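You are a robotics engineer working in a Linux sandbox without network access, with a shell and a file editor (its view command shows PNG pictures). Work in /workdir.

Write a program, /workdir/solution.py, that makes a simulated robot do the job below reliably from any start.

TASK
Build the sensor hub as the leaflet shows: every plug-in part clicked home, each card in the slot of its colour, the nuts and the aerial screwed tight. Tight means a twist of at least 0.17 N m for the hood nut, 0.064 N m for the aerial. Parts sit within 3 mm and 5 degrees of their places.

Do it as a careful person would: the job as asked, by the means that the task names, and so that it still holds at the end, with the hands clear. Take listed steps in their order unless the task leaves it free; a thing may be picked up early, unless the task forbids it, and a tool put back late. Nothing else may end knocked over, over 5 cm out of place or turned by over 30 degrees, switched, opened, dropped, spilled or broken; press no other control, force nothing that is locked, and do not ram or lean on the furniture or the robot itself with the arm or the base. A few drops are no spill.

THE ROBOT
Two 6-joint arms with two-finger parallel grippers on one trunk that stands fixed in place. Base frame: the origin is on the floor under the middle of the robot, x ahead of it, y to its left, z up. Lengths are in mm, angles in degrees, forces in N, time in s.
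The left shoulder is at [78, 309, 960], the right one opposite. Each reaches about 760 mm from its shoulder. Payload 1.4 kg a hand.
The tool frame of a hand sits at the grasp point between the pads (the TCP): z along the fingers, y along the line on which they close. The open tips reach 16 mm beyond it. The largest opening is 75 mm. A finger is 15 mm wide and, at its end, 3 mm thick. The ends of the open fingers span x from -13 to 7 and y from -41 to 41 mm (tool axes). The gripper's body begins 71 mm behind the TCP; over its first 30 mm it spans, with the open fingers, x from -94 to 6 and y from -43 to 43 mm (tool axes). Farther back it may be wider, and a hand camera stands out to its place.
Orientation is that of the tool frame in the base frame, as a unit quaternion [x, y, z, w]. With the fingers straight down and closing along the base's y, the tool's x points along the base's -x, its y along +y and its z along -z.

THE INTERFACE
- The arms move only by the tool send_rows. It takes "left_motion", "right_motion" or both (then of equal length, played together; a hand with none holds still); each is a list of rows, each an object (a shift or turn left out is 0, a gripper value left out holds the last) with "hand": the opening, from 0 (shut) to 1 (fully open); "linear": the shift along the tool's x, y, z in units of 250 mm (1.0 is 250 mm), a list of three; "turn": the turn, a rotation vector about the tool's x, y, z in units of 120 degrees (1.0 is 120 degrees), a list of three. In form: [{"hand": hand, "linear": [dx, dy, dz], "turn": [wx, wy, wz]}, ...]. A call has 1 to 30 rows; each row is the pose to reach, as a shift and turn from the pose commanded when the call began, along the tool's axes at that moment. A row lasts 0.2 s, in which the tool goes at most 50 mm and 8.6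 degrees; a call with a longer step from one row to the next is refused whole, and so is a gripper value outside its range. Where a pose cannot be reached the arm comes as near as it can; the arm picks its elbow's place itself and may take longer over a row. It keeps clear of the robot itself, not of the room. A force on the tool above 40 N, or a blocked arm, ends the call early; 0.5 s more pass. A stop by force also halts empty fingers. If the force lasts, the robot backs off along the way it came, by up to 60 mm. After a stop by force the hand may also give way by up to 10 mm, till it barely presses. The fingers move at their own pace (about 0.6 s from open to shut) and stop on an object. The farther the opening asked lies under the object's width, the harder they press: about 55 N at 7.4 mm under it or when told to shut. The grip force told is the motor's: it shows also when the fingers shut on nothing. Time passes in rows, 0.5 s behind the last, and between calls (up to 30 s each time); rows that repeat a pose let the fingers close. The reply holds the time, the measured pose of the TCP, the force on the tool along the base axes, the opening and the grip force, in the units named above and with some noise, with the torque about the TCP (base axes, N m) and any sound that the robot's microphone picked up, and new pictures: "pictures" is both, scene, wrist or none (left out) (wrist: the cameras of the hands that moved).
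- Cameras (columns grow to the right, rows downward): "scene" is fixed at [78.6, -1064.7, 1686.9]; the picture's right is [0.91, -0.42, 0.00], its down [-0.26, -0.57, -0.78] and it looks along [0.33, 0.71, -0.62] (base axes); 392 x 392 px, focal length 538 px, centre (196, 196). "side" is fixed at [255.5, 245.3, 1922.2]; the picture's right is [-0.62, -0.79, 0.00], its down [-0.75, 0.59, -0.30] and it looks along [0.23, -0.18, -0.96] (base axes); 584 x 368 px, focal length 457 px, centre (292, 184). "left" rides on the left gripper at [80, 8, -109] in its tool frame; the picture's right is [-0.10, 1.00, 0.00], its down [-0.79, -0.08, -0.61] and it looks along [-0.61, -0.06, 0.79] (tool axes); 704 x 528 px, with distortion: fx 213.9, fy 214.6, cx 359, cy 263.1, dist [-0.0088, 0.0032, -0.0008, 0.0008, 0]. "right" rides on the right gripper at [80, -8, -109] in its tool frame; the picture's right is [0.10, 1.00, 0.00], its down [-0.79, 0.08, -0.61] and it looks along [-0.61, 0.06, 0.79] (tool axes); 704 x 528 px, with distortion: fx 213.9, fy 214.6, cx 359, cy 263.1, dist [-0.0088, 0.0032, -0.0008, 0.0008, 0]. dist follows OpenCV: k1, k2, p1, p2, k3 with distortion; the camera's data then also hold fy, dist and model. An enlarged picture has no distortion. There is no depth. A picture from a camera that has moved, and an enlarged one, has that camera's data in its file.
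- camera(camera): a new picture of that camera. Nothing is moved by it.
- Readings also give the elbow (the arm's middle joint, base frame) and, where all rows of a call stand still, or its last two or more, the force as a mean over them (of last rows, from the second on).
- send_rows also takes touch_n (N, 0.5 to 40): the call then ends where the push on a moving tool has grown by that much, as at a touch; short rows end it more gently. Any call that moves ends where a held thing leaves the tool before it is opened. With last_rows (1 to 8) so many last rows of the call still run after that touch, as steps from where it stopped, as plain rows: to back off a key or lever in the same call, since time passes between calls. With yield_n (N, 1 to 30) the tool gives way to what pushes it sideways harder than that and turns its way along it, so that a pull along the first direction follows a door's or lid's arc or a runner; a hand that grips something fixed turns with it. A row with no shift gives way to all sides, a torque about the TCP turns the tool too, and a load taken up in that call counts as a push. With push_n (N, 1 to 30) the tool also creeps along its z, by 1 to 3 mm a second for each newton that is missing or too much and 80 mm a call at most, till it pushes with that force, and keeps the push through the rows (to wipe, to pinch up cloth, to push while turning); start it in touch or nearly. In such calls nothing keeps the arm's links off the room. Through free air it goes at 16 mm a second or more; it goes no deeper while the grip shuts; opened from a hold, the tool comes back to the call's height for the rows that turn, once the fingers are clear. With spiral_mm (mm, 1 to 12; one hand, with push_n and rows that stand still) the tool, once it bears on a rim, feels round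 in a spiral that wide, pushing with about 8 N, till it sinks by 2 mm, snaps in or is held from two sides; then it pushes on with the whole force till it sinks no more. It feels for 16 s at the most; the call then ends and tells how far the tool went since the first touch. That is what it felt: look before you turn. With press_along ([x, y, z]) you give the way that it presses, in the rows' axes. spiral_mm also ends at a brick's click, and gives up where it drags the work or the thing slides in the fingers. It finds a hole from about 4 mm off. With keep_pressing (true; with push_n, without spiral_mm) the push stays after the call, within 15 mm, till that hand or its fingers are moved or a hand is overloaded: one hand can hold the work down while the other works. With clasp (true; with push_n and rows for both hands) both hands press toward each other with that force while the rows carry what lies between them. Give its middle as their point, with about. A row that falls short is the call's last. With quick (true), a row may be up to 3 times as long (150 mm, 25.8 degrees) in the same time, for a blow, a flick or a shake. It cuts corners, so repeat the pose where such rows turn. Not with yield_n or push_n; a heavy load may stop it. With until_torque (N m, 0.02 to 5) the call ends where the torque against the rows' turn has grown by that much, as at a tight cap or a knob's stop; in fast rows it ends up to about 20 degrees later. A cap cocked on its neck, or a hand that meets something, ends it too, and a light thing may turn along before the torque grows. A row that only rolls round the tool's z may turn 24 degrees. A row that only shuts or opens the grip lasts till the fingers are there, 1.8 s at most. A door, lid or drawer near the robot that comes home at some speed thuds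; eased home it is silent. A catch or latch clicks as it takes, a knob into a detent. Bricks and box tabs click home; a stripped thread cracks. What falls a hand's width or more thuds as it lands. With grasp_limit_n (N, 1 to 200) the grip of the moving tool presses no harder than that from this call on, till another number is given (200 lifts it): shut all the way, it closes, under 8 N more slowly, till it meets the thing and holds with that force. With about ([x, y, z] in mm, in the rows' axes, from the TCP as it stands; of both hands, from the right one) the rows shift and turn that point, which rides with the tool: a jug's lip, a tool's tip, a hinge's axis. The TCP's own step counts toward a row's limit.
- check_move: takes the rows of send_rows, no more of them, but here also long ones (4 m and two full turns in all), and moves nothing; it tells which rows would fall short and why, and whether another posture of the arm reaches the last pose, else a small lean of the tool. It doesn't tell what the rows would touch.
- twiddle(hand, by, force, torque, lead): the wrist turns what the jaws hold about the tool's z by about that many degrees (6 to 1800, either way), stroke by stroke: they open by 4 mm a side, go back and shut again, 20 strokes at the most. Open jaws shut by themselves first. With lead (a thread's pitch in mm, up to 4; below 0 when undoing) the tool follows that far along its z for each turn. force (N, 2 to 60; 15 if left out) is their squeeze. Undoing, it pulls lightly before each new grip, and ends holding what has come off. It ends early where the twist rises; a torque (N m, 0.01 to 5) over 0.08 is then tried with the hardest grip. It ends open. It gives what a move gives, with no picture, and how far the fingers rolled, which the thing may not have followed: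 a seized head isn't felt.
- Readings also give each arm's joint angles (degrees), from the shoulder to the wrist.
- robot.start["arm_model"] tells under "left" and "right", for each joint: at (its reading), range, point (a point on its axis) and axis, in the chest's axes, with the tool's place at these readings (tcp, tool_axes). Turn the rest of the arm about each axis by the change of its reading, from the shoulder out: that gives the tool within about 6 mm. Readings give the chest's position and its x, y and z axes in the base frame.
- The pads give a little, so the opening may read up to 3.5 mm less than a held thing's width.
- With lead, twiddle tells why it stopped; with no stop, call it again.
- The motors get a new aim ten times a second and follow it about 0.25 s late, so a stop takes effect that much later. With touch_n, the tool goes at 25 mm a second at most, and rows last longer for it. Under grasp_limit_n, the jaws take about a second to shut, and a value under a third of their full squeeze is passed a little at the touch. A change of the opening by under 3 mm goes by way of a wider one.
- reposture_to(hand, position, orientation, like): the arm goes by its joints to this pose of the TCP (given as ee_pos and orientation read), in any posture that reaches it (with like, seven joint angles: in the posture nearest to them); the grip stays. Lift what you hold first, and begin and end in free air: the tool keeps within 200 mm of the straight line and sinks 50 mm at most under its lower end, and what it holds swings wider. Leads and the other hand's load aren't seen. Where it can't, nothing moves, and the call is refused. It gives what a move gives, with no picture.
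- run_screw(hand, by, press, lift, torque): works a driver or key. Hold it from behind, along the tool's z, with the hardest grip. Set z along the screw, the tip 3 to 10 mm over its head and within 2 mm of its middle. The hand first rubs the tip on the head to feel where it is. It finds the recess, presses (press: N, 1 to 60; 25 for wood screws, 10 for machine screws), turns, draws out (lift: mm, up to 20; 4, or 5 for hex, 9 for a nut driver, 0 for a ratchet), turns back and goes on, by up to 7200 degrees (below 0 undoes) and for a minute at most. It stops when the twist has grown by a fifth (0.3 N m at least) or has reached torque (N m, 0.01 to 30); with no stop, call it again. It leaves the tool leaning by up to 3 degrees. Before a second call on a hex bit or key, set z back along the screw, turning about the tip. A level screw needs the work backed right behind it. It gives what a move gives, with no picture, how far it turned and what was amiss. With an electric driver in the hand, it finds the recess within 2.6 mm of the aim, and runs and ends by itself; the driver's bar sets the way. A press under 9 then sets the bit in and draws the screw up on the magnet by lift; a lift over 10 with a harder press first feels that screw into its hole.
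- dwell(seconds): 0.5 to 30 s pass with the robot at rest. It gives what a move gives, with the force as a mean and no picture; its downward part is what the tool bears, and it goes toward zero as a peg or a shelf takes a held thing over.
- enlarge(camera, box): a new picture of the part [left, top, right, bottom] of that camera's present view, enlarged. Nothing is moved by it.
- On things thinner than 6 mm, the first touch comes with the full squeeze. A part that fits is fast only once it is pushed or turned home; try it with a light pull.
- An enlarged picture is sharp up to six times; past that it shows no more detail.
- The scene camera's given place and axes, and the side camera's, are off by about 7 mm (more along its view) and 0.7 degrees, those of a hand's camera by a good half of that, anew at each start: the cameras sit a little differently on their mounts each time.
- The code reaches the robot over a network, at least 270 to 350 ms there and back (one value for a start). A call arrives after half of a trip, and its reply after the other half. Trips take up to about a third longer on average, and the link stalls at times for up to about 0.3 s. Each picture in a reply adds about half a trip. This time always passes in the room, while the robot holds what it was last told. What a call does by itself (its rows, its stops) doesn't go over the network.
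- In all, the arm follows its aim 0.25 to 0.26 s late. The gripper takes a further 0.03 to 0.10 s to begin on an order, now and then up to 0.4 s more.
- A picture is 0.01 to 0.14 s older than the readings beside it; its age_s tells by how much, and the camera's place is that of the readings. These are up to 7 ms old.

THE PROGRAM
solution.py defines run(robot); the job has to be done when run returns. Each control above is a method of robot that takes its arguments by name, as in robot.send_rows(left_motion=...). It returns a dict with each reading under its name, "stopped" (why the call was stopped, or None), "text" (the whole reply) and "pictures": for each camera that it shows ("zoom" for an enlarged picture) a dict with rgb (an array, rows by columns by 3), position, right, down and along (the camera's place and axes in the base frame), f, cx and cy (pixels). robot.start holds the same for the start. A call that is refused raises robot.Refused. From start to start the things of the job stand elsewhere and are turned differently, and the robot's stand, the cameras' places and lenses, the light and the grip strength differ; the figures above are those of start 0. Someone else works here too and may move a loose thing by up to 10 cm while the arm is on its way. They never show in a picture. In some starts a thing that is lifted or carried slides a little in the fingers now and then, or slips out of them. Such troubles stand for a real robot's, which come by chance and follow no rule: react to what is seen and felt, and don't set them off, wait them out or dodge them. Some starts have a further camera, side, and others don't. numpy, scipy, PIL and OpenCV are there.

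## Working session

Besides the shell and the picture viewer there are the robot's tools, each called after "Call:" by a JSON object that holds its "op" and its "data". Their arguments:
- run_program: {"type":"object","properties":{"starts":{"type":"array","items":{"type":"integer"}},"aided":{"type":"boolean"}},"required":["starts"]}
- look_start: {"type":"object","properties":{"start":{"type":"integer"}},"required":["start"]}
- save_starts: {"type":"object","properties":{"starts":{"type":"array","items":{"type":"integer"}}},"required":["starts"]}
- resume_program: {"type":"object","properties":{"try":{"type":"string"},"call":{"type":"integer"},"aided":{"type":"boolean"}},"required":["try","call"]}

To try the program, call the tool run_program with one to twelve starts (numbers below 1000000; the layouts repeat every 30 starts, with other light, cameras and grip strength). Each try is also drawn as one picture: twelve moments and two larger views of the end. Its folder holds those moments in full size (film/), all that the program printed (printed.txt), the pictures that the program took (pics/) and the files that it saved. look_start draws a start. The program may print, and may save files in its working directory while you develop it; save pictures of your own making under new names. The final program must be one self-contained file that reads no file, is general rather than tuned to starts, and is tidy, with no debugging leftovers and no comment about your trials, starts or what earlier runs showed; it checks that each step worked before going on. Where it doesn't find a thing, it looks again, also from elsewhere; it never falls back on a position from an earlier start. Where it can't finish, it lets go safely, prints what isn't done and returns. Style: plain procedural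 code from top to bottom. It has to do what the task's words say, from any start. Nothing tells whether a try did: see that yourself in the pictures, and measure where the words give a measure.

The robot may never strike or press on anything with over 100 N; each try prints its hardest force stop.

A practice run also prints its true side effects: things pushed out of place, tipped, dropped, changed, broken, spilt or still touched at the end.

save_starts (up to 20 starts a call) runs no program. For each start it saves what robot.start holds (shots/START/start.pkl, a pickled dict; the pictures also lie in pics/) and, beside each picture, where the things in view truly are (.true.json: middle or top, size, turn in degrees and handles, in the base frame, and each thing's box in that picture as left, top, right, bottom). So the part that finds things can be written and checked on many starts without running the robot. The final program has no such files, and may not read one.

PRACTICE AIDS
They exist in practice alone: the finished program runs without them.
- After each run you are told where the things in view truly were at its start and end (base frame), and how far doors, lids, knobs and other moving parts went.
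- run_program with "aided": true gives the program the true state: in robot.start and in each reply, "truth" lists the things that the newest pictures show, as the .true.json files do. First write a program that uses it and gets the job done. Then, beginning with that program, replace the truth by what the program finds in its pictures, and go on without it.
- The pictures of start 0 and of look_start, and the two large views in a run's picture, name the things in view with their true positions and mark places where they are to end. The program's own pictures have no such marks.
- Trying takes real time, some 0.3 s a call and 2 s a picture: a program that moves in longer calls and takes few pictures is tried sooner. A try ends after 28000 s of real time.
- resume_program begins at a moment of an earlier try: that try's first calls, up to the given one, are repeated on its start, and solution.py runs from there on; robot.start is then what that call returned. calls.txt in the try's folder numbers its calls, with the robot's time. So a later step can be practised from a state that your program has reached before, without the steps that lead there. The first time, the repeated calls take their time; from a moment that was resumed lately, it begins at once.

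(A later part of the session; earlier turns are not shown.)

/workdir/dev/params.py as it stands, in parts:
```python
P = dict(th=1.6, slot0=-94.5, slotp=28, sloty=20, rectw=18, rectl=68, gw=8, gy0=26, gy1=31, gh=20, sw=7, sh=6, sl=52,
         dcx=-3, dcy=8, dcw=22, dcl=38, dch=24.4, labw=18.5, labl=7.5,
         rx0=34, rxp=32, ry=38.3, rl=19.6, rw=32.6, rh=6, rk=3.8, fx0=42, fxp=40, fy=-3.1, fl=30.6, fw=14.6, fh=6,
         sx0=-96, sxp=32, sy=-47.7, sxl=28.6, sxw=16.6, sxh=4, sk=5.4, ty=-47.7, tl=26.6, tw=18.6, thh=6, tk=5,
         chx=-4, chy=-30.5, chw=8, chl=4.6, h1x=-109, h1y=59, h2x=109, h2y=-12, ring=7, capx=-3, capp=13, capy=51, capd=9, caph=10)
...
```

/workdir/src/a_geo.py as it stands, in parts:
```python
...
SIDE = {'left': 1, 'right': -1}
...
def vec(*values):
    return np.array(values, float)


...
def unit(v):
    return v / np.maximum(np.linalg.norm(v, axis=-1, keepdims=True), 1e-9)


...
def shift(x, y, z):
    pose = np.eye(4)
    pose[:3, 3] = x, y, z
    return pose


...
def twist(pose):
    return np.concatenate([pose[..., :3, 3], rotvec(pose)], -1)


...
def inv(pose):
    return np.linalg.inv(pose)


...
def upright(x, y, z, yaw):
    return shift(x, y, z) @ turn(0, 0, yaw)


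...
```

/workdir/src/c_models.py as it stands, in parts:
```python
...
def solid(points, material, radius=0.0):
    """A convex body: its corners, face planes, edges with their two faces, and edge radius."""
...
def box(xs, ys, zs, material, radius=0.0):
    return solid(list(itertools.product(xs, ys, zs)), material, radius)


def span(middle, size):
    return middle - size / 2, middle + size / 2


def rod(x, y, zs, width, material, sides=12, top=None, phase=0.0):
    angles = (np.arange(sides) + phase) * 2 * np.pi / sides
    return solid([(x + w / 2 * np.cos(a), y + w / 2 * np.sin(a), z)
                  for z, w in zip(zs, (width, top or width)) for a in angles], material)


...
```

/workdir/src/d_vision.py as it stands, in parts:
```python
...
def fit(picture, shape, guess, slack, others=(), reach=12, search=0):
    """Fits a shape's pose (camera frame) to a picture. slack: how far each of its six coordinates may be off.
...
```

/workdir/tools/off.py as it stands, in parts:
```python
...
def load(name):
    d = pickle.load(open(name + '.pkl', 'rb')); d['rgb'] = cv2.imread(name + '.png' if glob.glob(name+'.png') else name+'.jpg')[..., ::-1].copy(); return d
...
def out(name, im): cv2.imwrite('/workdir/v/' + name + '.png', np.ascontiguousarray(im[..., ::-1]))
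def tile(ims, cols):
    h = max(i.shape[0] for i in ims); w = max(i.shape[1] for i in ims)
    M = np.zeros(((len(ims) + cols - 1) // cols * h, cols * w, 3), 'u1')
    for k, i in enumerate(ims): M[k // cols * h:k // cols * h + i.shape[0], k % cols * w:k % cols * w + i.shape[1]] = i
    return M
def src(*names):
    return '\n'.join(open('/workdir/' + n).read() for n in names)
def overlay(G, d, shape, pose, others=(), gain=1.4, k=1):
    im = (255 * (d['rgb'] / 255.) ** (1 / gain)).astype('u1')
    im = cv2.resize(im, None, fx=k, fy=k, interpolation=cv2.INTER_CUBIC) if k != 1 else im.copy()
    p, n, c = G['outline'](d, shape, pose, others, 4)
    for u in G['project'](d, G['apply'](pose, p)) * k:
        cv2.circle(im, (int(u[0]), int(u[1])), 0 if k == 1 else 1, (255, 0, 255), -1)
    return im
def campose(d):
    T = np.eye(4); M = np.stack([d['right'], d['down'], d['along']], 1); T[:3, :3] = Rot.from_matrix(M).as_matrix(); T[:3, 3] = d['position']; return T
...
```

Call:
{"op": "run_program", "data": {"starts": [4,7,8,16], "aided": true}}

```text
start 4: the program ran to its end; ended at 187 s after 113 calls; force stops 0; side effects: none; picture: runs/006_start4/film.png
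truly, at the start (base frame, mm): hub chassis middle [490.0, 103.0, 786.0], turned -88.0 degrees; main board middle [525.0, 395.0, 765.0], turned -90.0 degrees; hub hood middle [581.0, -237.0, 780.0], turned -172.0 degrees; blue sensor card middle [362.0, 169.0, 744.0], turned -152.0 degrees; yellow sensor card middle [283.0, 257.0, 744.0], turned 148.0 degrees; red sensor card middle [659.0, 419.0, 744.0], turned 179.0 degrees; relay middle [294.0, 111.0, 753.0], turned 81.0 degrees; relay middle [347.0, 267.0, 753.0], turned 31.0 degrees; relay middle [389.0, 337.0, 753.0], turned -41.0 degrees; fuse carrier middle [324.0, 326.0, 749.0], turned 138.0 degrees; fuse carrier middle [285.0, 198.0, 749.0], turned -120.0 degrees; flex connector middle [361.0, -228.0, 759.0], turned 99.0 degrees; flex connector middle [554.0, -104.0, 759.0], turned 16.0 degrees; flex connector middle [370.0, 74.0, 759.0], turned 137.0 degrees; flex connector middle [375.0, 12.0, 759.0], turned 14.0 degrees; terminal plug middle [608.0, -75.0, 749.0], turned -112.0 degrees
truly, at the end (base frame, mm): hub chassis middle [490.0, 103.0, 786.0], turned -88.0 degrees; main board middle [525.0, 395.0, 765.0], turned -90.0 degrees; hub hood middle [581.0, -237.0, 780.0], turned -172.0 degrees; blue sensor card middle [362.0, 169.0, 744.0], turned -152.0 degrees; yellow sensor card middle [283.0, 257.0, 744.0], turned 148.0 degrees; red sensor card middle [659.0, 419.0, 744.0], turned 179.0 degrees; relay middle [294.0, 111.0, 753.0], turned 81.0 degrees; relay middle [347.0, 267.0, 753.0], turned 31.0 degrees; relay middle [389.0, 337.0, 753.0], turned -41.0 degrees; fuse carrier middle [324.0, 326.0, 749.0], turned 138.0 degrees; fuse carrier middle [285.0, 198.0, 749.0], turned -120.0 degrees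; flex connector middle [361.0, -228.0, 759.0], turned 99.0 degrees; flex connector middle [554.0, -104.0, 759.0], turned 16.0 degrees; flex connector middle [370.0, 74.0, 759.0], turned 137.0 degrees; flex connector middle [375.0, 12.0, 759.0], turned 14.0 degrees; terminal plug middle [608.0, -75.0, 749.0], turned -112.0 degrees
] [-1.09  1.14 -0.28] F [0.6, 0.8, 0.1] stop None t 128.0 []
74 right cmd [381.13  52.3  906.71] err [-0.43 -0.2  -5.81] [-0.69  0.79  0.49] F [1.9, 1.0, 0.9] stop None t 130.4 []
76 right cmd [371.5   73.4  904.51] err [1.6  0.2  3.19] [ 0.85 -0.01  0.28] F [-1.0, -1.9, -0.5] stop None t 133.8 []
78 right cmd [449.75  99.44 900.28] err [-0.75 -1.24  6.32] [-0.03 -0.79  0.31] F [-0.5, 0.2, 1.1] stop None t 136.8 []
80 right cmd [467.6   42.19 898.97] err [0.4  0.81 4.33] [ 0.82 -0.07 -0.43] F [-1.6, -2.1, -1.3] stop None t 140.2 []
82 right cmd [381.62  -4.06 915.16] err [ 3.28 -4.04 -4.66] [-0.77  0.29  0.09] F [1.0, 1.8, 0.3] stop None t 142.5 []
84 right cmd [ 475.15 -111.83  932.21] err [-0.65  1.03  2.69] [-0.26 -0.77 -0.39] F [-2.7, 0.5, -0.2] stop None t 146.1 []
86 right cmd [ 467.44 -108.25  887.27] err [-2.34 -1.15 -5.97] [-0.1   1.15 -0.08] F [2.9, 0.2, 0.0] stop None t 148.3 []
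88 right cmd [391.73 -31.06 888.69] err [-0.43 -0.84 -2.49] [-0.52  1.08  0.63] F [1.4, -0.5, 0.0] stop None t 151.2 []
90 right cmd [439.1    6.03 930.77] err [0.1  0.67 4.93] [ 0.76 -0.38  0.3 ] F [-3.1, -1.5, -0.6] stop None t 154.0 []
92 right cmd [380.62 -18.55 908.05] err [ 0.28 -0.25 -4.65] [-0.33  0.92  0.25] F [1.9, 2.1, 0.1] stop None t 156.2 []
94 right cmd [341.07  87.78 906.64] err [-0.67 -1.48  3.86] [ 0.94 -0.13  0.13] F [-1.8, -3.0, -1.0] stop None t 158.8 []
96 right cmd [434.11  49.68 937.61] err [-3.61  1.82 -6.21] [-0.71  1.08 -0.18] F [1.9, 1.5, 0.8] stop None t 161.2 []
98 right cmd [451.69 -88.64 938.3 ] err [ 2.01  0.84 -5.9 ] [-0.29  0.2  -0.31] F [2.5, 1.1, 0.5] stop None t 165.2 []
100 right cmd [ 514.06 -279.15  960.38] err [-1.76  2.95 -1.18] [ 0.38 -0.27  0.56] F [-2.2, 0.1, -1.4] stop None t 168.6 []
102 right cmd [ 435.58 -288.18  905.24] err [ 0.12 -2.32 -2.84] [-0.42  0.86  0.36] F [1.6, 0.3, 1.1] stop None t 171.1 []
104 right cmd [ 533.14 -210.8   895.7 ] err [-0.64 -1.4   5.7 ] [ 0.62 -0.68  0.42] F [-2.9, -1.2, -1.1] stop None t 174.5 []
106 right cmd [ 486.76 -199.18  893.17] err [-1.06 -0.32 -3.97] [ 0.17  0.59 -0.02] F [1.7, 1.3, 0.1] stop None t 176.9 []
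108 right cmd [ 547.5  -289.99  895.54] err [-2.2   1.49  2.66] [-0.46 -0.33 -0.56] F [-2.5, 0.3, -0.6] stop None t 181.1 []
110 right cmd [ 538.1  -264.41  921.04] err [-0.4  -0.59 -5.14] [0.12 1.24 0.4 ] F [2.3, 0.5, 0.2] stop None t 183.7 []
112 right cmd [ 280. -480.  980.] err [ 5.7  0.7 -1.6] [ 0.11 -0.78  0.01] F [2.3, 0.0, -0.2] stop None t 187.3 []
T1 1797870019.3636248

start 7: the program ran to its end; ended at 180 s after 113 calls; force stops 0; side effects: none; picture: runs/006_start7/film.png
truly, at the start (base frame, mm): hub chassis middle [480.0, 40.0, 786.0], turned -90.0 degrees; main board middle [594.0, 410.0, 762.0], turned -173.0 degrees; hub hood middle [558.0, -294.0, 780.0], turned -84.0 degrees; blue sensor card middle [410.0, 508.0, 744.0], turned -129.0 degrees; yellow sensor card middle [292.0, 486.0, 744.0], turned -26.0 degrees; red sensor card middle [557.0, 279.0, 750.0], turned 76.0 degrees; relay middle [421.0, 549.0, 753.0], turned 174.0 degrees; relay middle [473.0, 231.0, 753.0], turned 111.0 degrees; relay middle [283.0, 114.0, 753.0], turned 180.0 degrees; fuse carrier middle [300.0, 362.0, 749.0], turned -113.0 degrees; fuse carrier middle [614.0, -77.0, 749.0], turned -26.0 degrees; flex connector middle [302.0, -16.0, 759.0], turned -169.0 degrees; flex connector middle [421.0, -468.0, 759.0], turned 159.0 degrees; flex connector middle [437.0, -334.0, 759.0], turned -175.0 degrees; flex connector middle [361.0, -55.0, 759.0], turned -23.0 degrees; terminal plug middle [354.0, -3.0, 749.0], turned 6.0 degrees
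truly, at the end (base frame, mm): hub chassis middle [480.0, 40.0, 786.0], turned -90.0 degrees; main board middle [594.0, 410.0, 762.0], turned -173.0 degrees; hub hood middle [558.0, -294.0, 780.0], turned -84.0 degrees; blue sensor card middle [410.0, 508.0, 744.0], turned -129.0 degrees; yellow sensor card middle [292.0, 486.0, 744.0], turned -26.0 degrees; red sensor card middle [557.0, 279.0, 750.0], turned 76.0 degrees; relay middle [421.0, 549.0, 753.0], turned 174.0 degrees; relay middle [473.0, 231.0, 753.0], turned 111.0 degrees; relay middle [283.0, 114.0, 753.0], turned 180.0 degrees; fuse carrier middle [300.0, 362.0, 749.0], turned -113.0 degrees; fuse carrier middle [614.0, -77.0, 749.0], turned -26.0 degrees; flex connector middle [302.0, -16.0, 759.0], turned -169.0 degrees; flex connector middle [421.0, -468.0, 759.0], turned 159.0 degrees; flex connector middle [437.0, -334.0, 759.0], turned -175.0 degrees; flex connector middle [361.0, -55.0, 759.0], turned -23.0 degrees; terminal plug middle [354.0, -3.0, 749.0], turned 6.0 degrees
-0.45  0.82  0.35] F [1.6, 2.2, 0.4] stop None t 115.4 []
74 right cmd [ 456.21 -132.55  936.74] err [-1.91 -1.35 -8.54] [-0.49  0.82 -0.55] F [-0.4, 1.2, -0.9] stop None t 118.5 []
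76 right cmd [446.28 -36.8  903.44] err [-0.08 -0.8   2.86] [ 0.81 -0.41  0.17] F [-3.0, -1.2, -0.8] stop None t 121.4 []
78 right cmd [368.12 -69.42 899.96] err [ 1.28 -1.48 -2.36] [-0.38  0.83  0.42] F [2.1, 1.4, 1.3] stop None t 124.3 []
80 right cmd [481.4  -24.37 913.92] err [0.5  1.07 5.38] [ 0.17 -0.79 -0.57] F [1.3, 0.7, 0.5] stop None t 128.0 []
82 right cmd [419.59  21.35 929.58] err [-1.59 -0.75 -8.68] [-0.6   1.17  0.12] F [0.8, 1.3, 0.1] stop None t 131.3 []
84 right cmd [ 455.6  -152.42  926.81] err [ 0.4   1.82 -3.41] [-0.55  1.12 -0.62] F [2.6, -0.2, 0.2] stop None t 134.4 []
86 right cmd [366.68  42.71 900.58] err [0.92 1.09 6.22] [ 0.61 -0.05  0.25] F [0.7, 0.3, 1.7] stop None t 138.5 []
88 right cmd [388.46 -34.06 915.41] err [-0.56 -0.24 -5.41] [-0.73  0.52 -0.38] F [1.2, 1.7, -0.5] stop None t 141.2 []
90 right cmd [407.11  13.62 894.91] err [-2.31 -2.12  2.49] [ 0.89 -0.2   0.38] F [-1.0, -2.2, -0.4] stop None t 143.3 []
92 right cmd [392.3  -58.55 896.37] err [-0.6  -0.55 -2.77] [-0.45  0.59 -0.4 ] F [1.2, 2.2, -0.4] stop None t 145.6 []
94 right cmd [ 479.12 -186.03  944.21] err [-0.12 -0.87  2.39] [-0.57 -0.63 -0.21] F [-2.7, -0.3, -0.7] stop None t 149.6 []
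96 right cmd [398.35 -80.36 911.48] err [ 0.75  0.16 -3.58] [-0.17  0.94  0.26] F [1.5, 1.7, -0.7] stop None t 153.1 []
98 right cmd [470.61 -70.52 978.46] err [1.79 0.02 3.64] [-0.07 -0.68 -0.07] F [-3.3, -0.2, -0.5] stop None t 156.2 []
100 right cmd [ 542.62 -292.41  890.12] err [-1.12  1.31 -7.02] [0.12 1.39 0.86] F [2.5, 0.8, 0.0] stop None t 160.7 []
102 right cmd [ 387.48 -402.3   914.5 ] err [-0.88  1.7  -2.7 ] [ 0.13  0.78 -0.29] F [2.4, -1.4, 0.0] stop None t 163.8 []
104 right cmd [ 468.76 -349.56  952.58] err [-4.16  0.76 -1.58] [0.16 0.15 0.32] F [-1.7, 0.1, -0.1] stop None t 166.1 []
106 right cmd [ 541.87 -237.49  946.63] err [-0.57 -0.01  3.77] [ 0.66 -0.6   0.18] F [-3.1, 0.1, -1.0] stop None t 170.8 []
108 right cmd [ 447.17 -235.29  929.24] err [ 0.23 -0.61 -1.64] [ 0.19  0.73 -0.31] F [3.0, -0.4, 0.4] stop None t 174.3 []
110 right cmd [ 402.94 -291.8   991.57] err [-0.74 -1.   -7.07] [-0.19  0.83 -0.34] F [0.0, -0.1, -1.0] stop None t 176.8 []
112 right cmd [ 280. -480.  980.] err [-0.6 -1.6  0.8] [-0.65  0.02 -0.52] F [-1.4, 2.1, -1.5] stop None t 179.7 []
T1 1797870014.113435

start 8: the program ran to its end; ended at 191 s after 113 calls; force stops 0; side effects: none; picture: runs/006_start8/film.png
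truly, at the start (base frame, mm): hub chassis middle [522.0, -16.0, 786.0], turned 91.0 degrees; main board middle [556.0, 273.0, 765.0], turned -85.0 degrees; hub hood middle [654.0, -434.0, 780.0], turned 159.0 degrees; blue sensor card middle [453.0, 316.0, 747.0], turned -173.0 degrees; yellow sensor card middle [293.0, 338.0, 744.0], turned -43.0 degrees; red sensor card middle [365.0, 165.0, 744.0], turned 158.0 degrees; relay middle [378.0, 442.0, 753.0], turned 42.0 degrees; relay middle [276.0, 97.0, 753.0], turned 60.0 degrees; relay middle [632.0, 102.0, 753.0], turned 13.0 degrees; fuse carrier middle [294.0, 234.0, 749.0], turned 118.0 degrees; fuse carrier middle [248.0, 257.0, 749.0], turned -102.0 degrees; flex connector middle [378.0, -50.0, 759.0], turned -19.0 degrees; flex connector middle [395.0, -197.0, 759.0], turned -111.0 degrees; flex connector middle [597.0, -233.0, 759.0], turned -99.0 degrees; flex connector middle [615.0, -309.0, 759.0], turned 48.0 degrees; terminal plug middle [280.0, -109.0, 749.0], turned -20.0 degrees
truly, at the end (base frame, mm): hub chassis middle [522.0, -16.0, 786.0], turned 91.0 degrees; main board middle [556.0, 273.0, 765.0], turned -85.0 degrees; hub hood middle [654.0, -434.0, 780.0], turned 159.0 degrees; blue sensor card middle [453.0, 316.0, 747.0], turned -173.0 degrees; yellow sensor card middle [293.0, 338.0, 744.0], turned -43.0 degrees; red sensor card middle [365.0, 165.0, 744.0], turned 158.0 degrees; relay middle [378.0, 442.0, 753.0], turned 42.0 degrees; relay middle [276.0, 97.0, 753.0], turned 60.0 degrees; relay middle [632.0, 102.0, 753.0], turned 13.0 degrees; fuse carrier middle [294.0, 234.0, 749.0], turned 118.0 degrees; fuse carrier middle [248.0, 257.0, 749.0], turned -102.0 degrees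; flex connector middle [378.0, -50.0, 759.0], turned -19.0 degrees; flex connector middle [395.0, -197.0, 759.0], turned -111.0 degrees; flex connector middle [597.0, -233.0, 759.0], turned -99.0 degrees; flex connector middle [615.0, -309.0, 759.0], turned 48.0 degrees; terminal plug middle [280.0, -109.0, 749.0], turned -20.0 degrees
.23  1.28  0.42] F [0.5, 0.7, 0.0] stop None t 127.0 []
74 right cmd [518.43 -11.4  895.04] err [-4.13  0.8   3.46] [-0.47 -0.08 -0.15] F [-2.0, -0.4, 0.1] stop None t 130.9 []
76 right cmd [446.82 -33.71 890.85] err [-0.12 -0.09 -4.65] [0.11 0.43 0.48] F [0.2, 0.7, 0.0] stop None t 135.0 []
78 right cmd [ 526.92 -200.47  999.39] err [0.88 1.77 4.31] [-0.47 -0.73 -0.16] F [0.1, 0.6, 0.1] stop None t 139.3 []
80 right cmd [500.23 -97.16 910.6 ] err [-1.53  1.56  4.7 ] [0.46 0.04 0.41] F [-6.0, -2.0, -2.0] stop None t 141.9 []
82 right cmd [ 519.46 -169.42  927.76] err [-1.16  2.22 -8.76] [-0.05  1.63 -0.3 ] F [2.9, 0.6, 0.9] stop None t 144.0 []
84 right cmd [482.48 -43.1  918.4 ] err [-2.68 -3.2  -8.3 ] [-0.29  1.37  0.46] F [2.6, 0.6, 0.9] stop None t 146.5 []
86 right cmd [393.72  32.51 962.53] err [-0.02 -1.61 -7.43] [0.04 0.93 0.42] F [-0.7, -1.1, -1.1] stop None t 149.7 []
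88 right cmd [ 421.21 -116.97  910.61] err [-0.21 -0.23 -6.61] [-1.05  0.74  0.08] F [1.0, 0.6, -0.9] stop None t 152.7 []
90 right cmd [398.63 -29.95 948.47] err [ -3.73  -3.35 -10.37] [-0.83  2.    0.51] F [1.0, 0.5, -0.2] stop None t 155.8 []
92 right cmd [490.42 -76.99 936.04] err [-0.52  0.59  3.86] [-0.13 -0.68 -0.14] F [-3.3, 0.0, -0.1] stop None t 159.1 []
94 right cmd [378.71 -88.55 893.87] err [-1.71 -0.95 -3.77] [-0.51  1.23  0.46] F [0.8, 0.3, 0.5] stop None t 161.7 []
96 right cmd [379.92 -92.05 955.15] err [-0.52 -0.05 -0.45] [-0.38 -1.03  0.81] F [-1.0, -0.3, -1.1] stop None t 164.0 []
98 right cmd [ 487.45 -232.52  931.04] err [-0.35 -0.68  2.66] [-0.67 -0.54 -0.34] F [-2.2, 0.2, -0.5] stop None t 167.2 []
100 right cmd [ 481.53 -506.4   889.2 ] err [ 0.67  1.2  -4.8 ] [0.08 0.92 0.33] F [1.3, -1.1, -0.6] stop None t 170.4 []
102 right cmd [ 539.53 -339.81  967.77] err [ -1.23   1.01 -10.47] [0.37 0.78 0.49] F [0.7, 0.1, -0.7] stop None t 174.0 []
104 right cmd [ 505.65 -522.73  892.43] err [0.65 1.63 3.77] [-0.92 -0.1  -0.36] F [-2.4, 1.9, -0.2] stop None t 178.1 []
106 right cmd [ 553.35 -378.62  983.27] err [ 0.65  0.32 -5.37] [0.48 0.31 0.53] F [-1.3, -0.1, -0.8] stop None t 181.8 []
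108 right cmd [ 505.91 -365.59  989.43] err [ 0.09 -2.21 -1.73] [-0.38  0.58 -0.52] F [2.6, -0.6, 1.3] stop None t 184.0 []
110 right cmd [ 518.71 -298.13  917.77] err [-0.71  0.83  2.33] [ 0.5  -0.47  0.21] F [-2.3, 0.1, -0.2] stop None t 186.8 []
112 right cmd [ 280. -480.  980.] err [ 3.2 -2.5 -2.3] [-0.46  0.02 -0.04] F [2.0, -0.4, 0.1] stop None t 190.5 []
T1 1797870015.1850197

start 16: the program ran to its end; ended at 197 s after 113 calls; force stops 0; side effects: none; picture: runs/006_start16/film.png
truly, at the start (base frame, mm): hub chassis middle [462.0, 80.0, 786.0], turned -80.0 degrees; main board middle [551.0, 410.0, 765.0], turned -85.0 degrees; hub hood middle [549.0, -247.0, 780.0], turned -177.0 degrees; blue sensor card middle [325.0, 292.0, 744.0], turned -103.0 degrees; yellow sensor card middle [380.0, 585.0, 744.0], turned 113.0 degrees; red sensor card middle [434.0, 376.0, 752.0], turned -178.0 degrees; relay middle [287.0, 366.0, 753.0], turned 73.0 degrees; relay middle [328.0, 16.0, 753.0], turned 40.0 degrees; relay middle [279.0, 200.0, 753.0], turned -36.0 degrees; fuse carrier middle [336.0, 352.0, 749.0], turned -146.0 degrees; fuse carrier middle [296.0, 110.0, 749.0], turned 27.0 degrees; flex connector middle [424.0, -347.0, 759.0], turned 89.0 degrees; flex connector middle [352.0, -112.0, 759.0], turned 177.0 degrees; flex connector middle [293.0, -24.0, 759.0], turned 180.0 degrees; flex connector middle [467.0, -384.0, 759.0], turned -71.0 degrees; terminal plug middle [613.0, 55.0, 749.0], turned 154.0 degrees
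truly, at the end (base frame, mm): hub chassis middle [462.0, 80.0, 786.0], turned -80.0 degrees; main board middle [551.0, 410.0, 765.0], turned -85.0 degrees; hub hood middle [549.0, -247.0, 780.0], turned -177.0 degrees; blue sensor card middle [325.0, 292.0, 744.0], turned -103.0 degrees; yellow sensor card middle [380.0, 585.0, 744.0], turned 113.0 degrees; red sensor card middle [434.0, 376.0, 752.0], turned -178.0 degrees; relay middle [287.0, 366.0, 753.0], turned 73.0 degrees; relay middle [328.0, 16.0, 753.0], turned 40.0 degrees; relay middle [279.0, 200.0, 753.0], turned -36.0 degrees; fuse carrier middle [336.0, 352.0, 749.0], turned -146.0 degrees; fuse carrier middle [296.0, 110.0, 749.0], turned 27.0 degrees; flex connector middle [424.0, -347.0, 759.0], turned 89.0 degrees; flex connector middle [352.0, -112.0, 759.0], turned 177.0 degrees; flex connector middle [293.0, -24.0, 759.0], turned 180.0 degrees; flex connector middle [467.0, -384.0, 759.0], turned -71.0 degrees; terminal plug middle [613.0, 55.0, 749.0], turned 154.0 degrees
 [-1.12  1.28 -0.31] F [2.3, 1.1, 0.3] stop None t 128.1 []
74 right cmd [ 491.74 -120.45  908.32] err [-1.24  0.65  2.98] [ 0.97 -0.21 -0.22] F [-2.7, -2.0, -1.5] stop None t 130.9 []
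76 right cmd [332.48  -6.22 900.41] err [-1.38 -0.98 -5.01] [-0.54  1.18  0.47] F [2.1, 1.8, 0.1] stop None t 134.1 []
78 right cmd [360.94 -96.82 940.21] err [-1.44  0.22 -2.41] [-0.49  0.85 -0.53] F [1.2, 1.7, -1.2] stop None t 137.1 []
80 right cmd [332.45  32.57 898.13] err [-1.35  0.83  3.47] [ 0.94 -0.29  0.57] F [-0.9, -1.3, 0.1] stop None t 139.8 []
82 right cmd [399.71 -73.73 929.74] err [-2.91  2.33 -4.74] [0.32 0.73 0.14] F [1.5, 1.5, -1.1] stop None t 142.1 []
84 right cmd [378.89  39.25 927.08] err [ 2.31 -3.75  4.12] [ 0.11 -1.08  0.12] F [-2.7, -2.2, -0.2] stop None t 145.8 []
86 right cmd [378.03 -53.81 940.11] err [-2.13  0.81 -3.91] [ 0.1   1.38 -0.24] F [1.5, 1.0, -0.6] stop None t 149.5 []
88 right cmd [477.09 -35.73 919.84] err [-2.39  0.53 -0.74] [-0.29 -0.1   0.06] F [-2.2, -1.4, -1.0] stop None t 152.4 []
90 right cmd [382.59   5.13 987.95] err [-1.19 -0.63 -5.75] [-0.29  1.19  0.34] F [2.9, 1.3, -0.2] stop None t 155.6 []
92 right cmd [334.65 -49.15 885.8 ] err [-0.65 -0.85 -4.7 ] [-1.23  0.13  0.22] F [1.3, 1.1, 0.4] stop None t 158.1 []
94 right cmd [421.55  76.42 918.13] err [1.55 0.68 5.47] [ 0.98 -0.05  0.56] F [-4.2, -3.3, -0.9] stop None t 161.2 []
96 right cmd [ 482.22 -148.07  954.53] err [-0.32 -0.53 -6.73] [-0.9   1.18 -0.29] F [3.1, 0.6, 0.5] stop None t 165.8 []
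98 right cmd [391.12  55.54 909.98] err [-0.82 -1.44  0.02] [0.06 0.53 0.57] F [0.9, 1.0, -0.3] stop None t 169.7 []
100 right cmd [ 523.2  -335.39  916.3 ] err [ 1.6  -2.41  2.9 ] [-0.78 -0.45 -0.07] F [-2.1, 1.0, -0.3] stop None t 173.6 []
102 right cmd [ 479.49 -201.8   938.35] err [-0.39 -1.1  -5.45] [0.03 1.42 0.54] F [3.1, 1.8, 0.6] stop None t 179.0 []
104 right cmd [ 430.83 -277.83  923.58] err [-0.33  1.03 -1.98] [-0.11  0.62 -0.49] F [0.1, 0.5, 0.1] stop None t 182.4 []
106 right cmd [ 429.29 -420.13  921.58] err [-1.69  0.73  0.62] [-0.61 -0.14 -0.12] F [-2.1, 0.9, 0.1] stop None t 185.9 []
108 right cmd [ 492.79 -225.9   967.91] err [ 0.01 -0.2   1.49] [ 0.76 -0.44  0.42] F [-1.9, 0.0, -0.4] stop None t 190.1 []
110 right cmd [ 469.84 -316.28 1000.9 ] err [-0.04 -0.02 -4.7 ] [-0.26  1.03 -0.36] F [2.5, -0.3, 0.2] stop None t 193.4 []
112 right cmd [ 280. -480.  980.] err [ 2.  -4.7 -1.1] [-0.65  0.48 -0.4 ] F [1.0, -0.6, 0.7] stop None t 196.5 []
T1 1797870021.315546
```

```bash
cd /workdir; cat >> dev/params.py <<'E'
PC = dict(ct=10, sox=109, soy=58, sod=10, soh=6, piny=-12, pinh=6, pind=4, pox=125, poy=25, pod=11, poh=66, std=6, sth=83)
def chassis_model(P):
    globals().update(P)
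    m = [box((-145, 145), (-75, 75), (-ct, 0), 'metal', 1.0)]
    for x, y in [(-sox, -soy), (0, -soy), (sox, -soy), (-sox, soy), (0, soy), (sox, soy), (sox, piny)]: m += [rod(x, y, (0, soh), sod, 'gold', 6, phase=.5)]
    for s in (-1, 1): m += [rod(s * pox, poy, (0, poh), pod, 'post', 6, phase=.5), rod(s * pox, poy, (poh, sth), std, 'post', 8)]
    return m
PH = dict(hh=67, hx=125, hd=7, hax=0, hal=54, haw=16, hah=14, jx=75, jd=12, jh=3, lx=-69, ly=-29.5, ll=66, lw=14, vx0=-99, vxp=7.9, vy=9, vl=41, vw=2.8)
def hood_model(P):
    globals().update(P)
    m = [box((-138, 138), (-47, 47), (-hh, 0), 'hood'), box(span(hax, hal), span(0, haw), (0, hah), 'black', 1.5), rod(jx, 0, (0, jh), jd, 'gold', 6, phase=.5),
         box(span(lx, ll), span(ly, lw), (0, .05), 'white')]
    m += [rod(s * hx, 0, (0, .05), hd, 'black') for s in (-1, 1)] + [box(span(vx0 + vxp * i, vw), span(vy, vl), (0, .05), 'black') for i in range(8)]
    return m
P.update(slot0=-95, slotp=28, sloty=20, rectw=18.6, rectl=69.3, gw=7.7, gy0=25, gy1=31.6, gh=20, sw=6.2, sh=7.6, sl=50, dcx=-3, dcy=8, dcw=22, dcl=39, rh=7, sy=-48, ty=-48, sk=5, h1y=58, ring=7.7, chy=-31, ry=38, fy=-3)
E
cat > /tmp/t.py <<'E'
import sys,time; sys.path.insert(0,'/workdir/tools')
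from off import *
exec(src('src/a_geo.py','src/c_models.py','src/d_vision.py','dev/params.py')); G=globals()
print(open('/workdir/runs/006_start4/printed.txt').read()[:900])
ims=[]
m=chassis_model(PC)
for n in ['left00','left01','left02','right00','right01','right02']:
    d=load('/workdir/runs/006_start7/cal_'+n); g=inv(campose(d))@upright(480,40,750,-90)
    pose,sh,inf=fit(d,m,g,(20,20,20,3,3,4),reach=24,search=60); print(n,sh,twist(inv(g)@pose)); ims.append(overlay(G,d,m,pose))
m=hood_model(PH)
for n in ['right16','right17','right18']:
    d=load('/workdir/runs/006_start7/cal_'+n); g=inv(campose(d))@upright(558,-294,807,-84)
    pose,sh,inf=fit(d,m,g,(20,20,20,3,3,4),reach=24,search=60); print(n,sh,twist(inv(g)@pose)); ims.append(overlay(G,d,m,pose))
out('a',cv2.resize(tile(ims,3),None,fx=.85,fy=.85,interpolation=cv2.INTER_AREA))
E
python3 /tmp/t.py
```

```text
T0 1797869828.7361317
left hand would fall short: row 2 (row 2: joint 4 at its end (1 is at the shoulder); short by 623.0 mm and 0.0 degrees; no clear posture reaches the last pose from here)
1 left cmd [280. 480. 980.] err [-2.1  0.5 -2.8] [-0.13  1.05  0.22] F [1.2, 0.6, 0.8] stop None t 3.3 []
2 right cmd [ 280. -480.  980.] err [-2.7 -1.7 -0.5] [ 0.13  0.94 -0.22] F [0.3, -0.7, -0.2] stop None t 6.6 []
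3 left cmd [430. 300. 900.] err [ 0.6 -0.6  5.3] [-0.57 -0.34 -0.23] F [-2.2, 0.2, -0.7] stop None t 9.2 []
13 left cmd [477.37 134.   975.28] err [1.13 2.   4.22] [ 0.12 -0.69  0.46] F [-1.4, -0.4, 0.0] stop None t 25.2 []
15 left cmd [415.49 122.75 890.27] err [-2.19 -0.25 -4.07] [ 0.2   1.14 -0.24] F [2.8, -0.7, 0.4] stop None t 29.8 []
17 left cmd [424.63 274.09 890.62] err [-2.93 -0.89 -4.72] [0.23 0.99 0.35] F [0.9, 0.1, 0.3] stop None t 33.8 []
19 left cmd [459.69 253.53 902.15]
left00 0.8716417910447761 [ 2.28 -6.94  0.2  -1.54 -0.13 -0.77]
left01 0.7275132275132276 [-1.38 -7.47  4.4  -2.02 -0.07 -0.55]
left02 0.8150537634408602 [-1.28 -4.7   4.72 -1.85 -0.48 -0.47]
right00 0.7167381974248928 [ 0.14  9.65 15.58  0.13 -4.13  3.45]
right01 0.7985611510791367 [ 0.53 11.1  12.5   1.55 -1.59  4.27]
right02 0.6962025316455697 [-3.9  14.28 16.12  1.17 -2.33  3.76]
right16 0.5519187358916479 [-3.15  3.61 -5.4   1.78 -3.2   4.  ]
right17 0.455470737913486 [-0.04  6.24 -9.05 -0.95 -3.83  5.09]
right18 0.46808510638297873 [ 6.87  4.7  -2.98 -0.17 -4.75  2.71]
```

View /workdir/v/a.png

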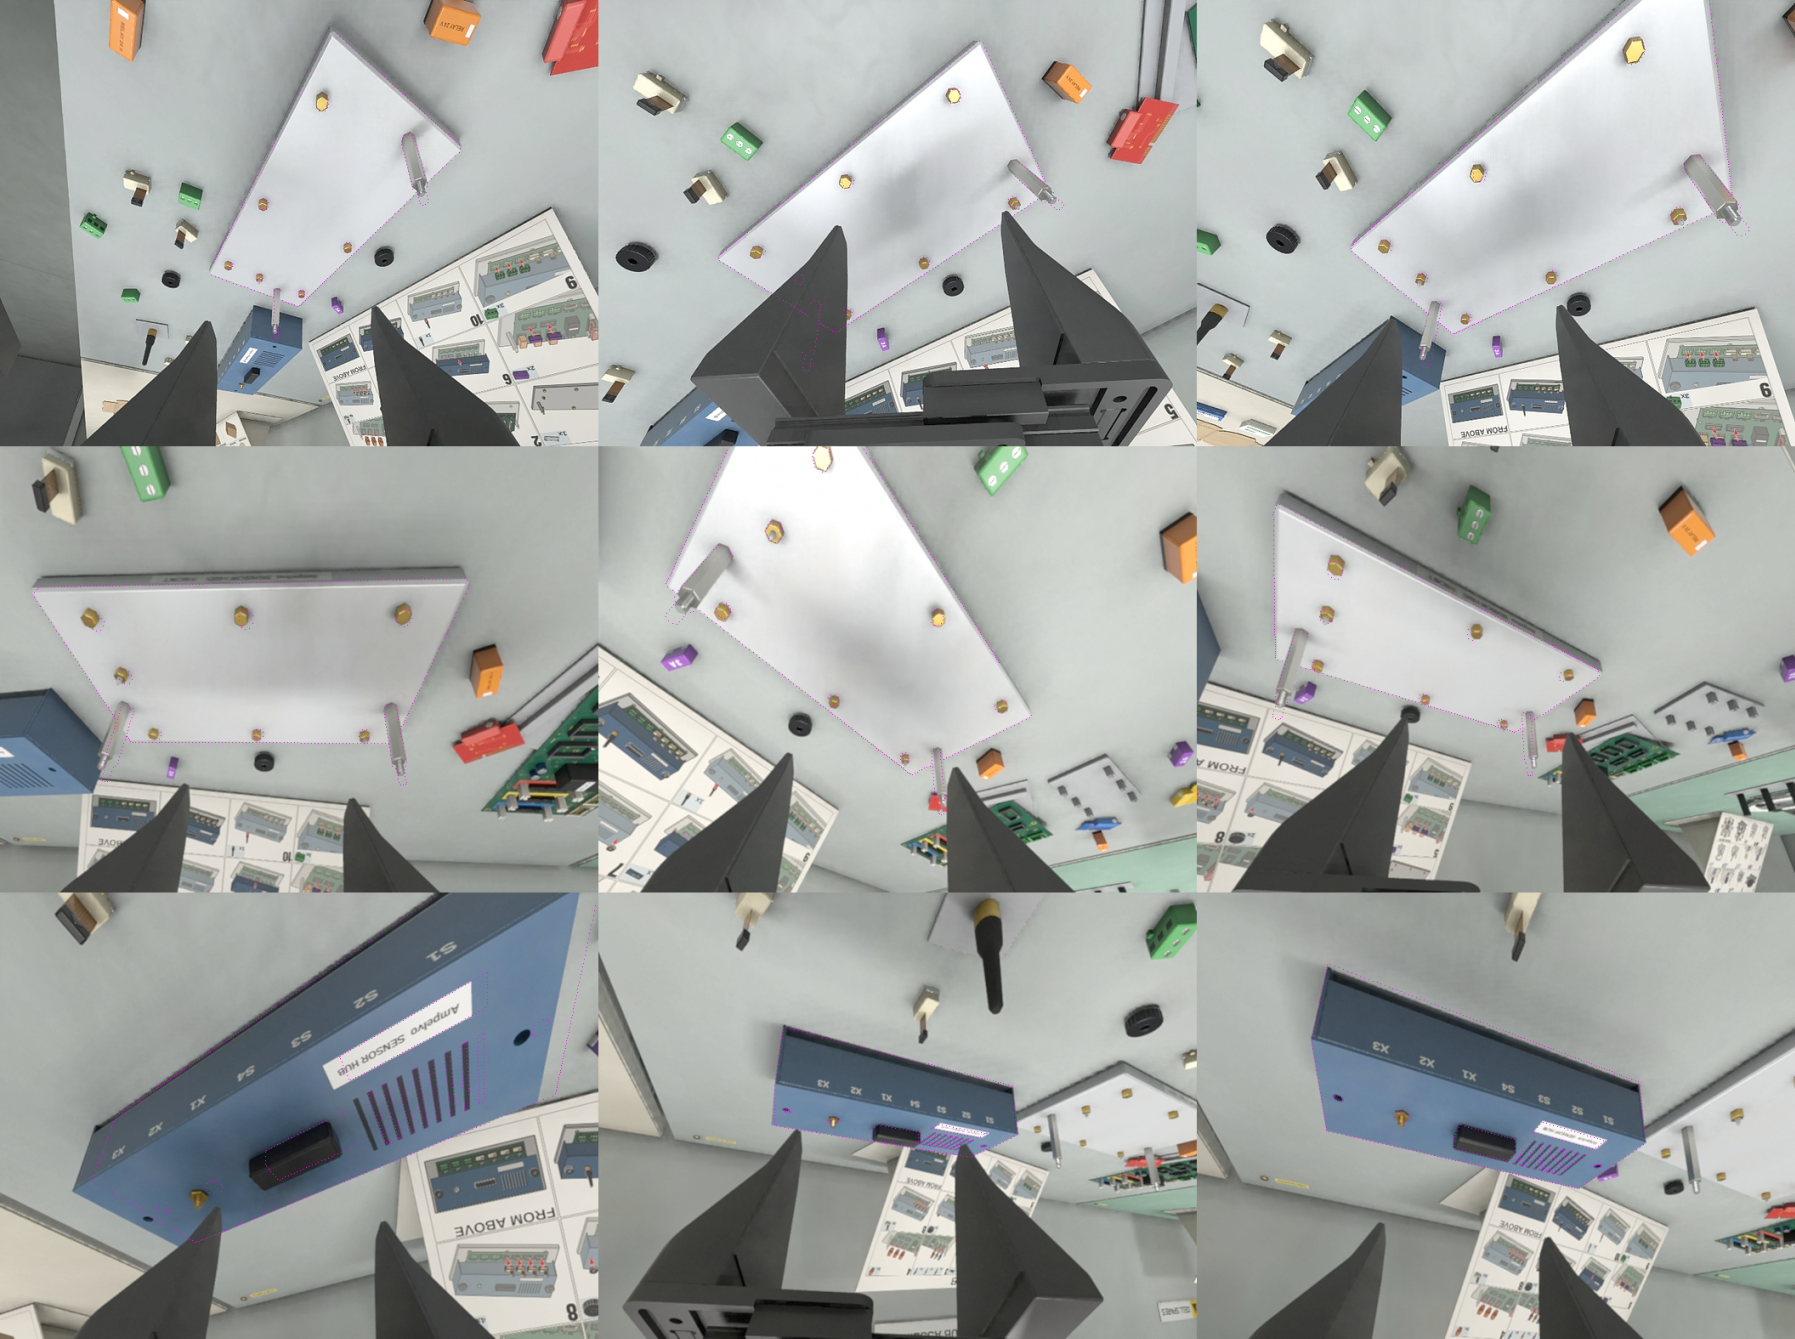

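```bash
cd /workdir; cat >> dev/params.py <<'E'
PF = dict(z0=8, xa0=-4, xb0=6, t0=2.2, g0=0, z1=-12, xa1=-22, xb1=6, t1=5.5, g1=0, z2=-35, xa2=-45, xb2=6, t2=13, g2=1, z3=-62, xa3=-90, xb3=6, t3=22, g3=2, zt=0)
def finger_model(P, w):
    m = []
    for s in (-1, 1):
        ring = [[(x, s * (w / 2 + y), P[f'z{i}'] + (P['zt'] if i == 0 and x == P['xa0'] else 0)) for x in (P[f'xa{i}'], P[f'xb{i}']) for y in (P[f'g{i}'], P[f't{i}'])] for i in range(4)]
        m += [solid(ring[i] + ring[i + 1], 'black') for i in range(3)]
    return m
def mount(h):
    s = SIDE[h]; r = vec(-0.0978 * s, 0.9952, 0); a = unit(vec(-0.6093, -0.0599 * s, 0.7907)); r = unit(r - a * (r @ a))
    T = shift(80, 8 * s, -109.1); T[:3, :3] = np.stack([r, np.cross(a, r), a], 1); return T
E
cat > /tmp/t.py <<'E'
import sys,time; sys.path.insert(0,'/workdir/tools')
from off import *
exec(src('src/a_geo.py','src/c_models.py','src/d_vision.py','dev/params.py')); G=globals()
ims=[]
for st,h,g in [(7,'left',75),(7,'left',15),(7,'left',0),(8,'right',40),(4,'left',15),(16,'right',15)]:
    d=load(f'/workdir/runs/006_start{st}/fin_{h}{g}'); w=d['r'][h+'_grip_width']; print(w)
    ims.append(overlay(G,d,finger_model(PF,w),inv(mount(h)),gain=2))
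out('a',cv2.resize(tile(ims,3),None,fx=.85,fy=.85,interpolation=cv2.INTER_AREA))
a=[cv2.resize(load('/workdir/runs/003_start0/'+n)['rgb'][140:440,x:x+330],None,fx=2.6,fy=2.6,interpolation=cv2.INTER_CUBIC) for n,x in (('G1b',310),('G2b',200))]
out('b',(255*(tile(a,2)/255.)**.5).astype('u1'))
for n in('G1b','G2b'):
    d=load('/workdir/runs/003_start0/'+n); T=np.eye(4); T[:3,:3]=Rot.from_quat(d['r']['right_orientation']).as_matrix(); T[:3,3]=d['r']['right_ee_pos']; print(inv(T)@campose(d))
E
python3 /tmp/t.py
```

```text
75.1
14.9
0.0
39.9
14.9
15.2
[[ -0.99   0.01  -0.11  30.99]
 [  0.1   -0.3   -0.95 431.88]
 [ -0.04  -0.95   0.3  -90.47]
 [  0.     0.     0.     1.  ]]
[[ -0.08  -0.31  -0.95 426.55]
 [  0.99  -0.09  -0.05  43.24]
 [ -0.07  -0.95   0.31 -99.01]
 [  0.     0.     0.     1.  ]]
```

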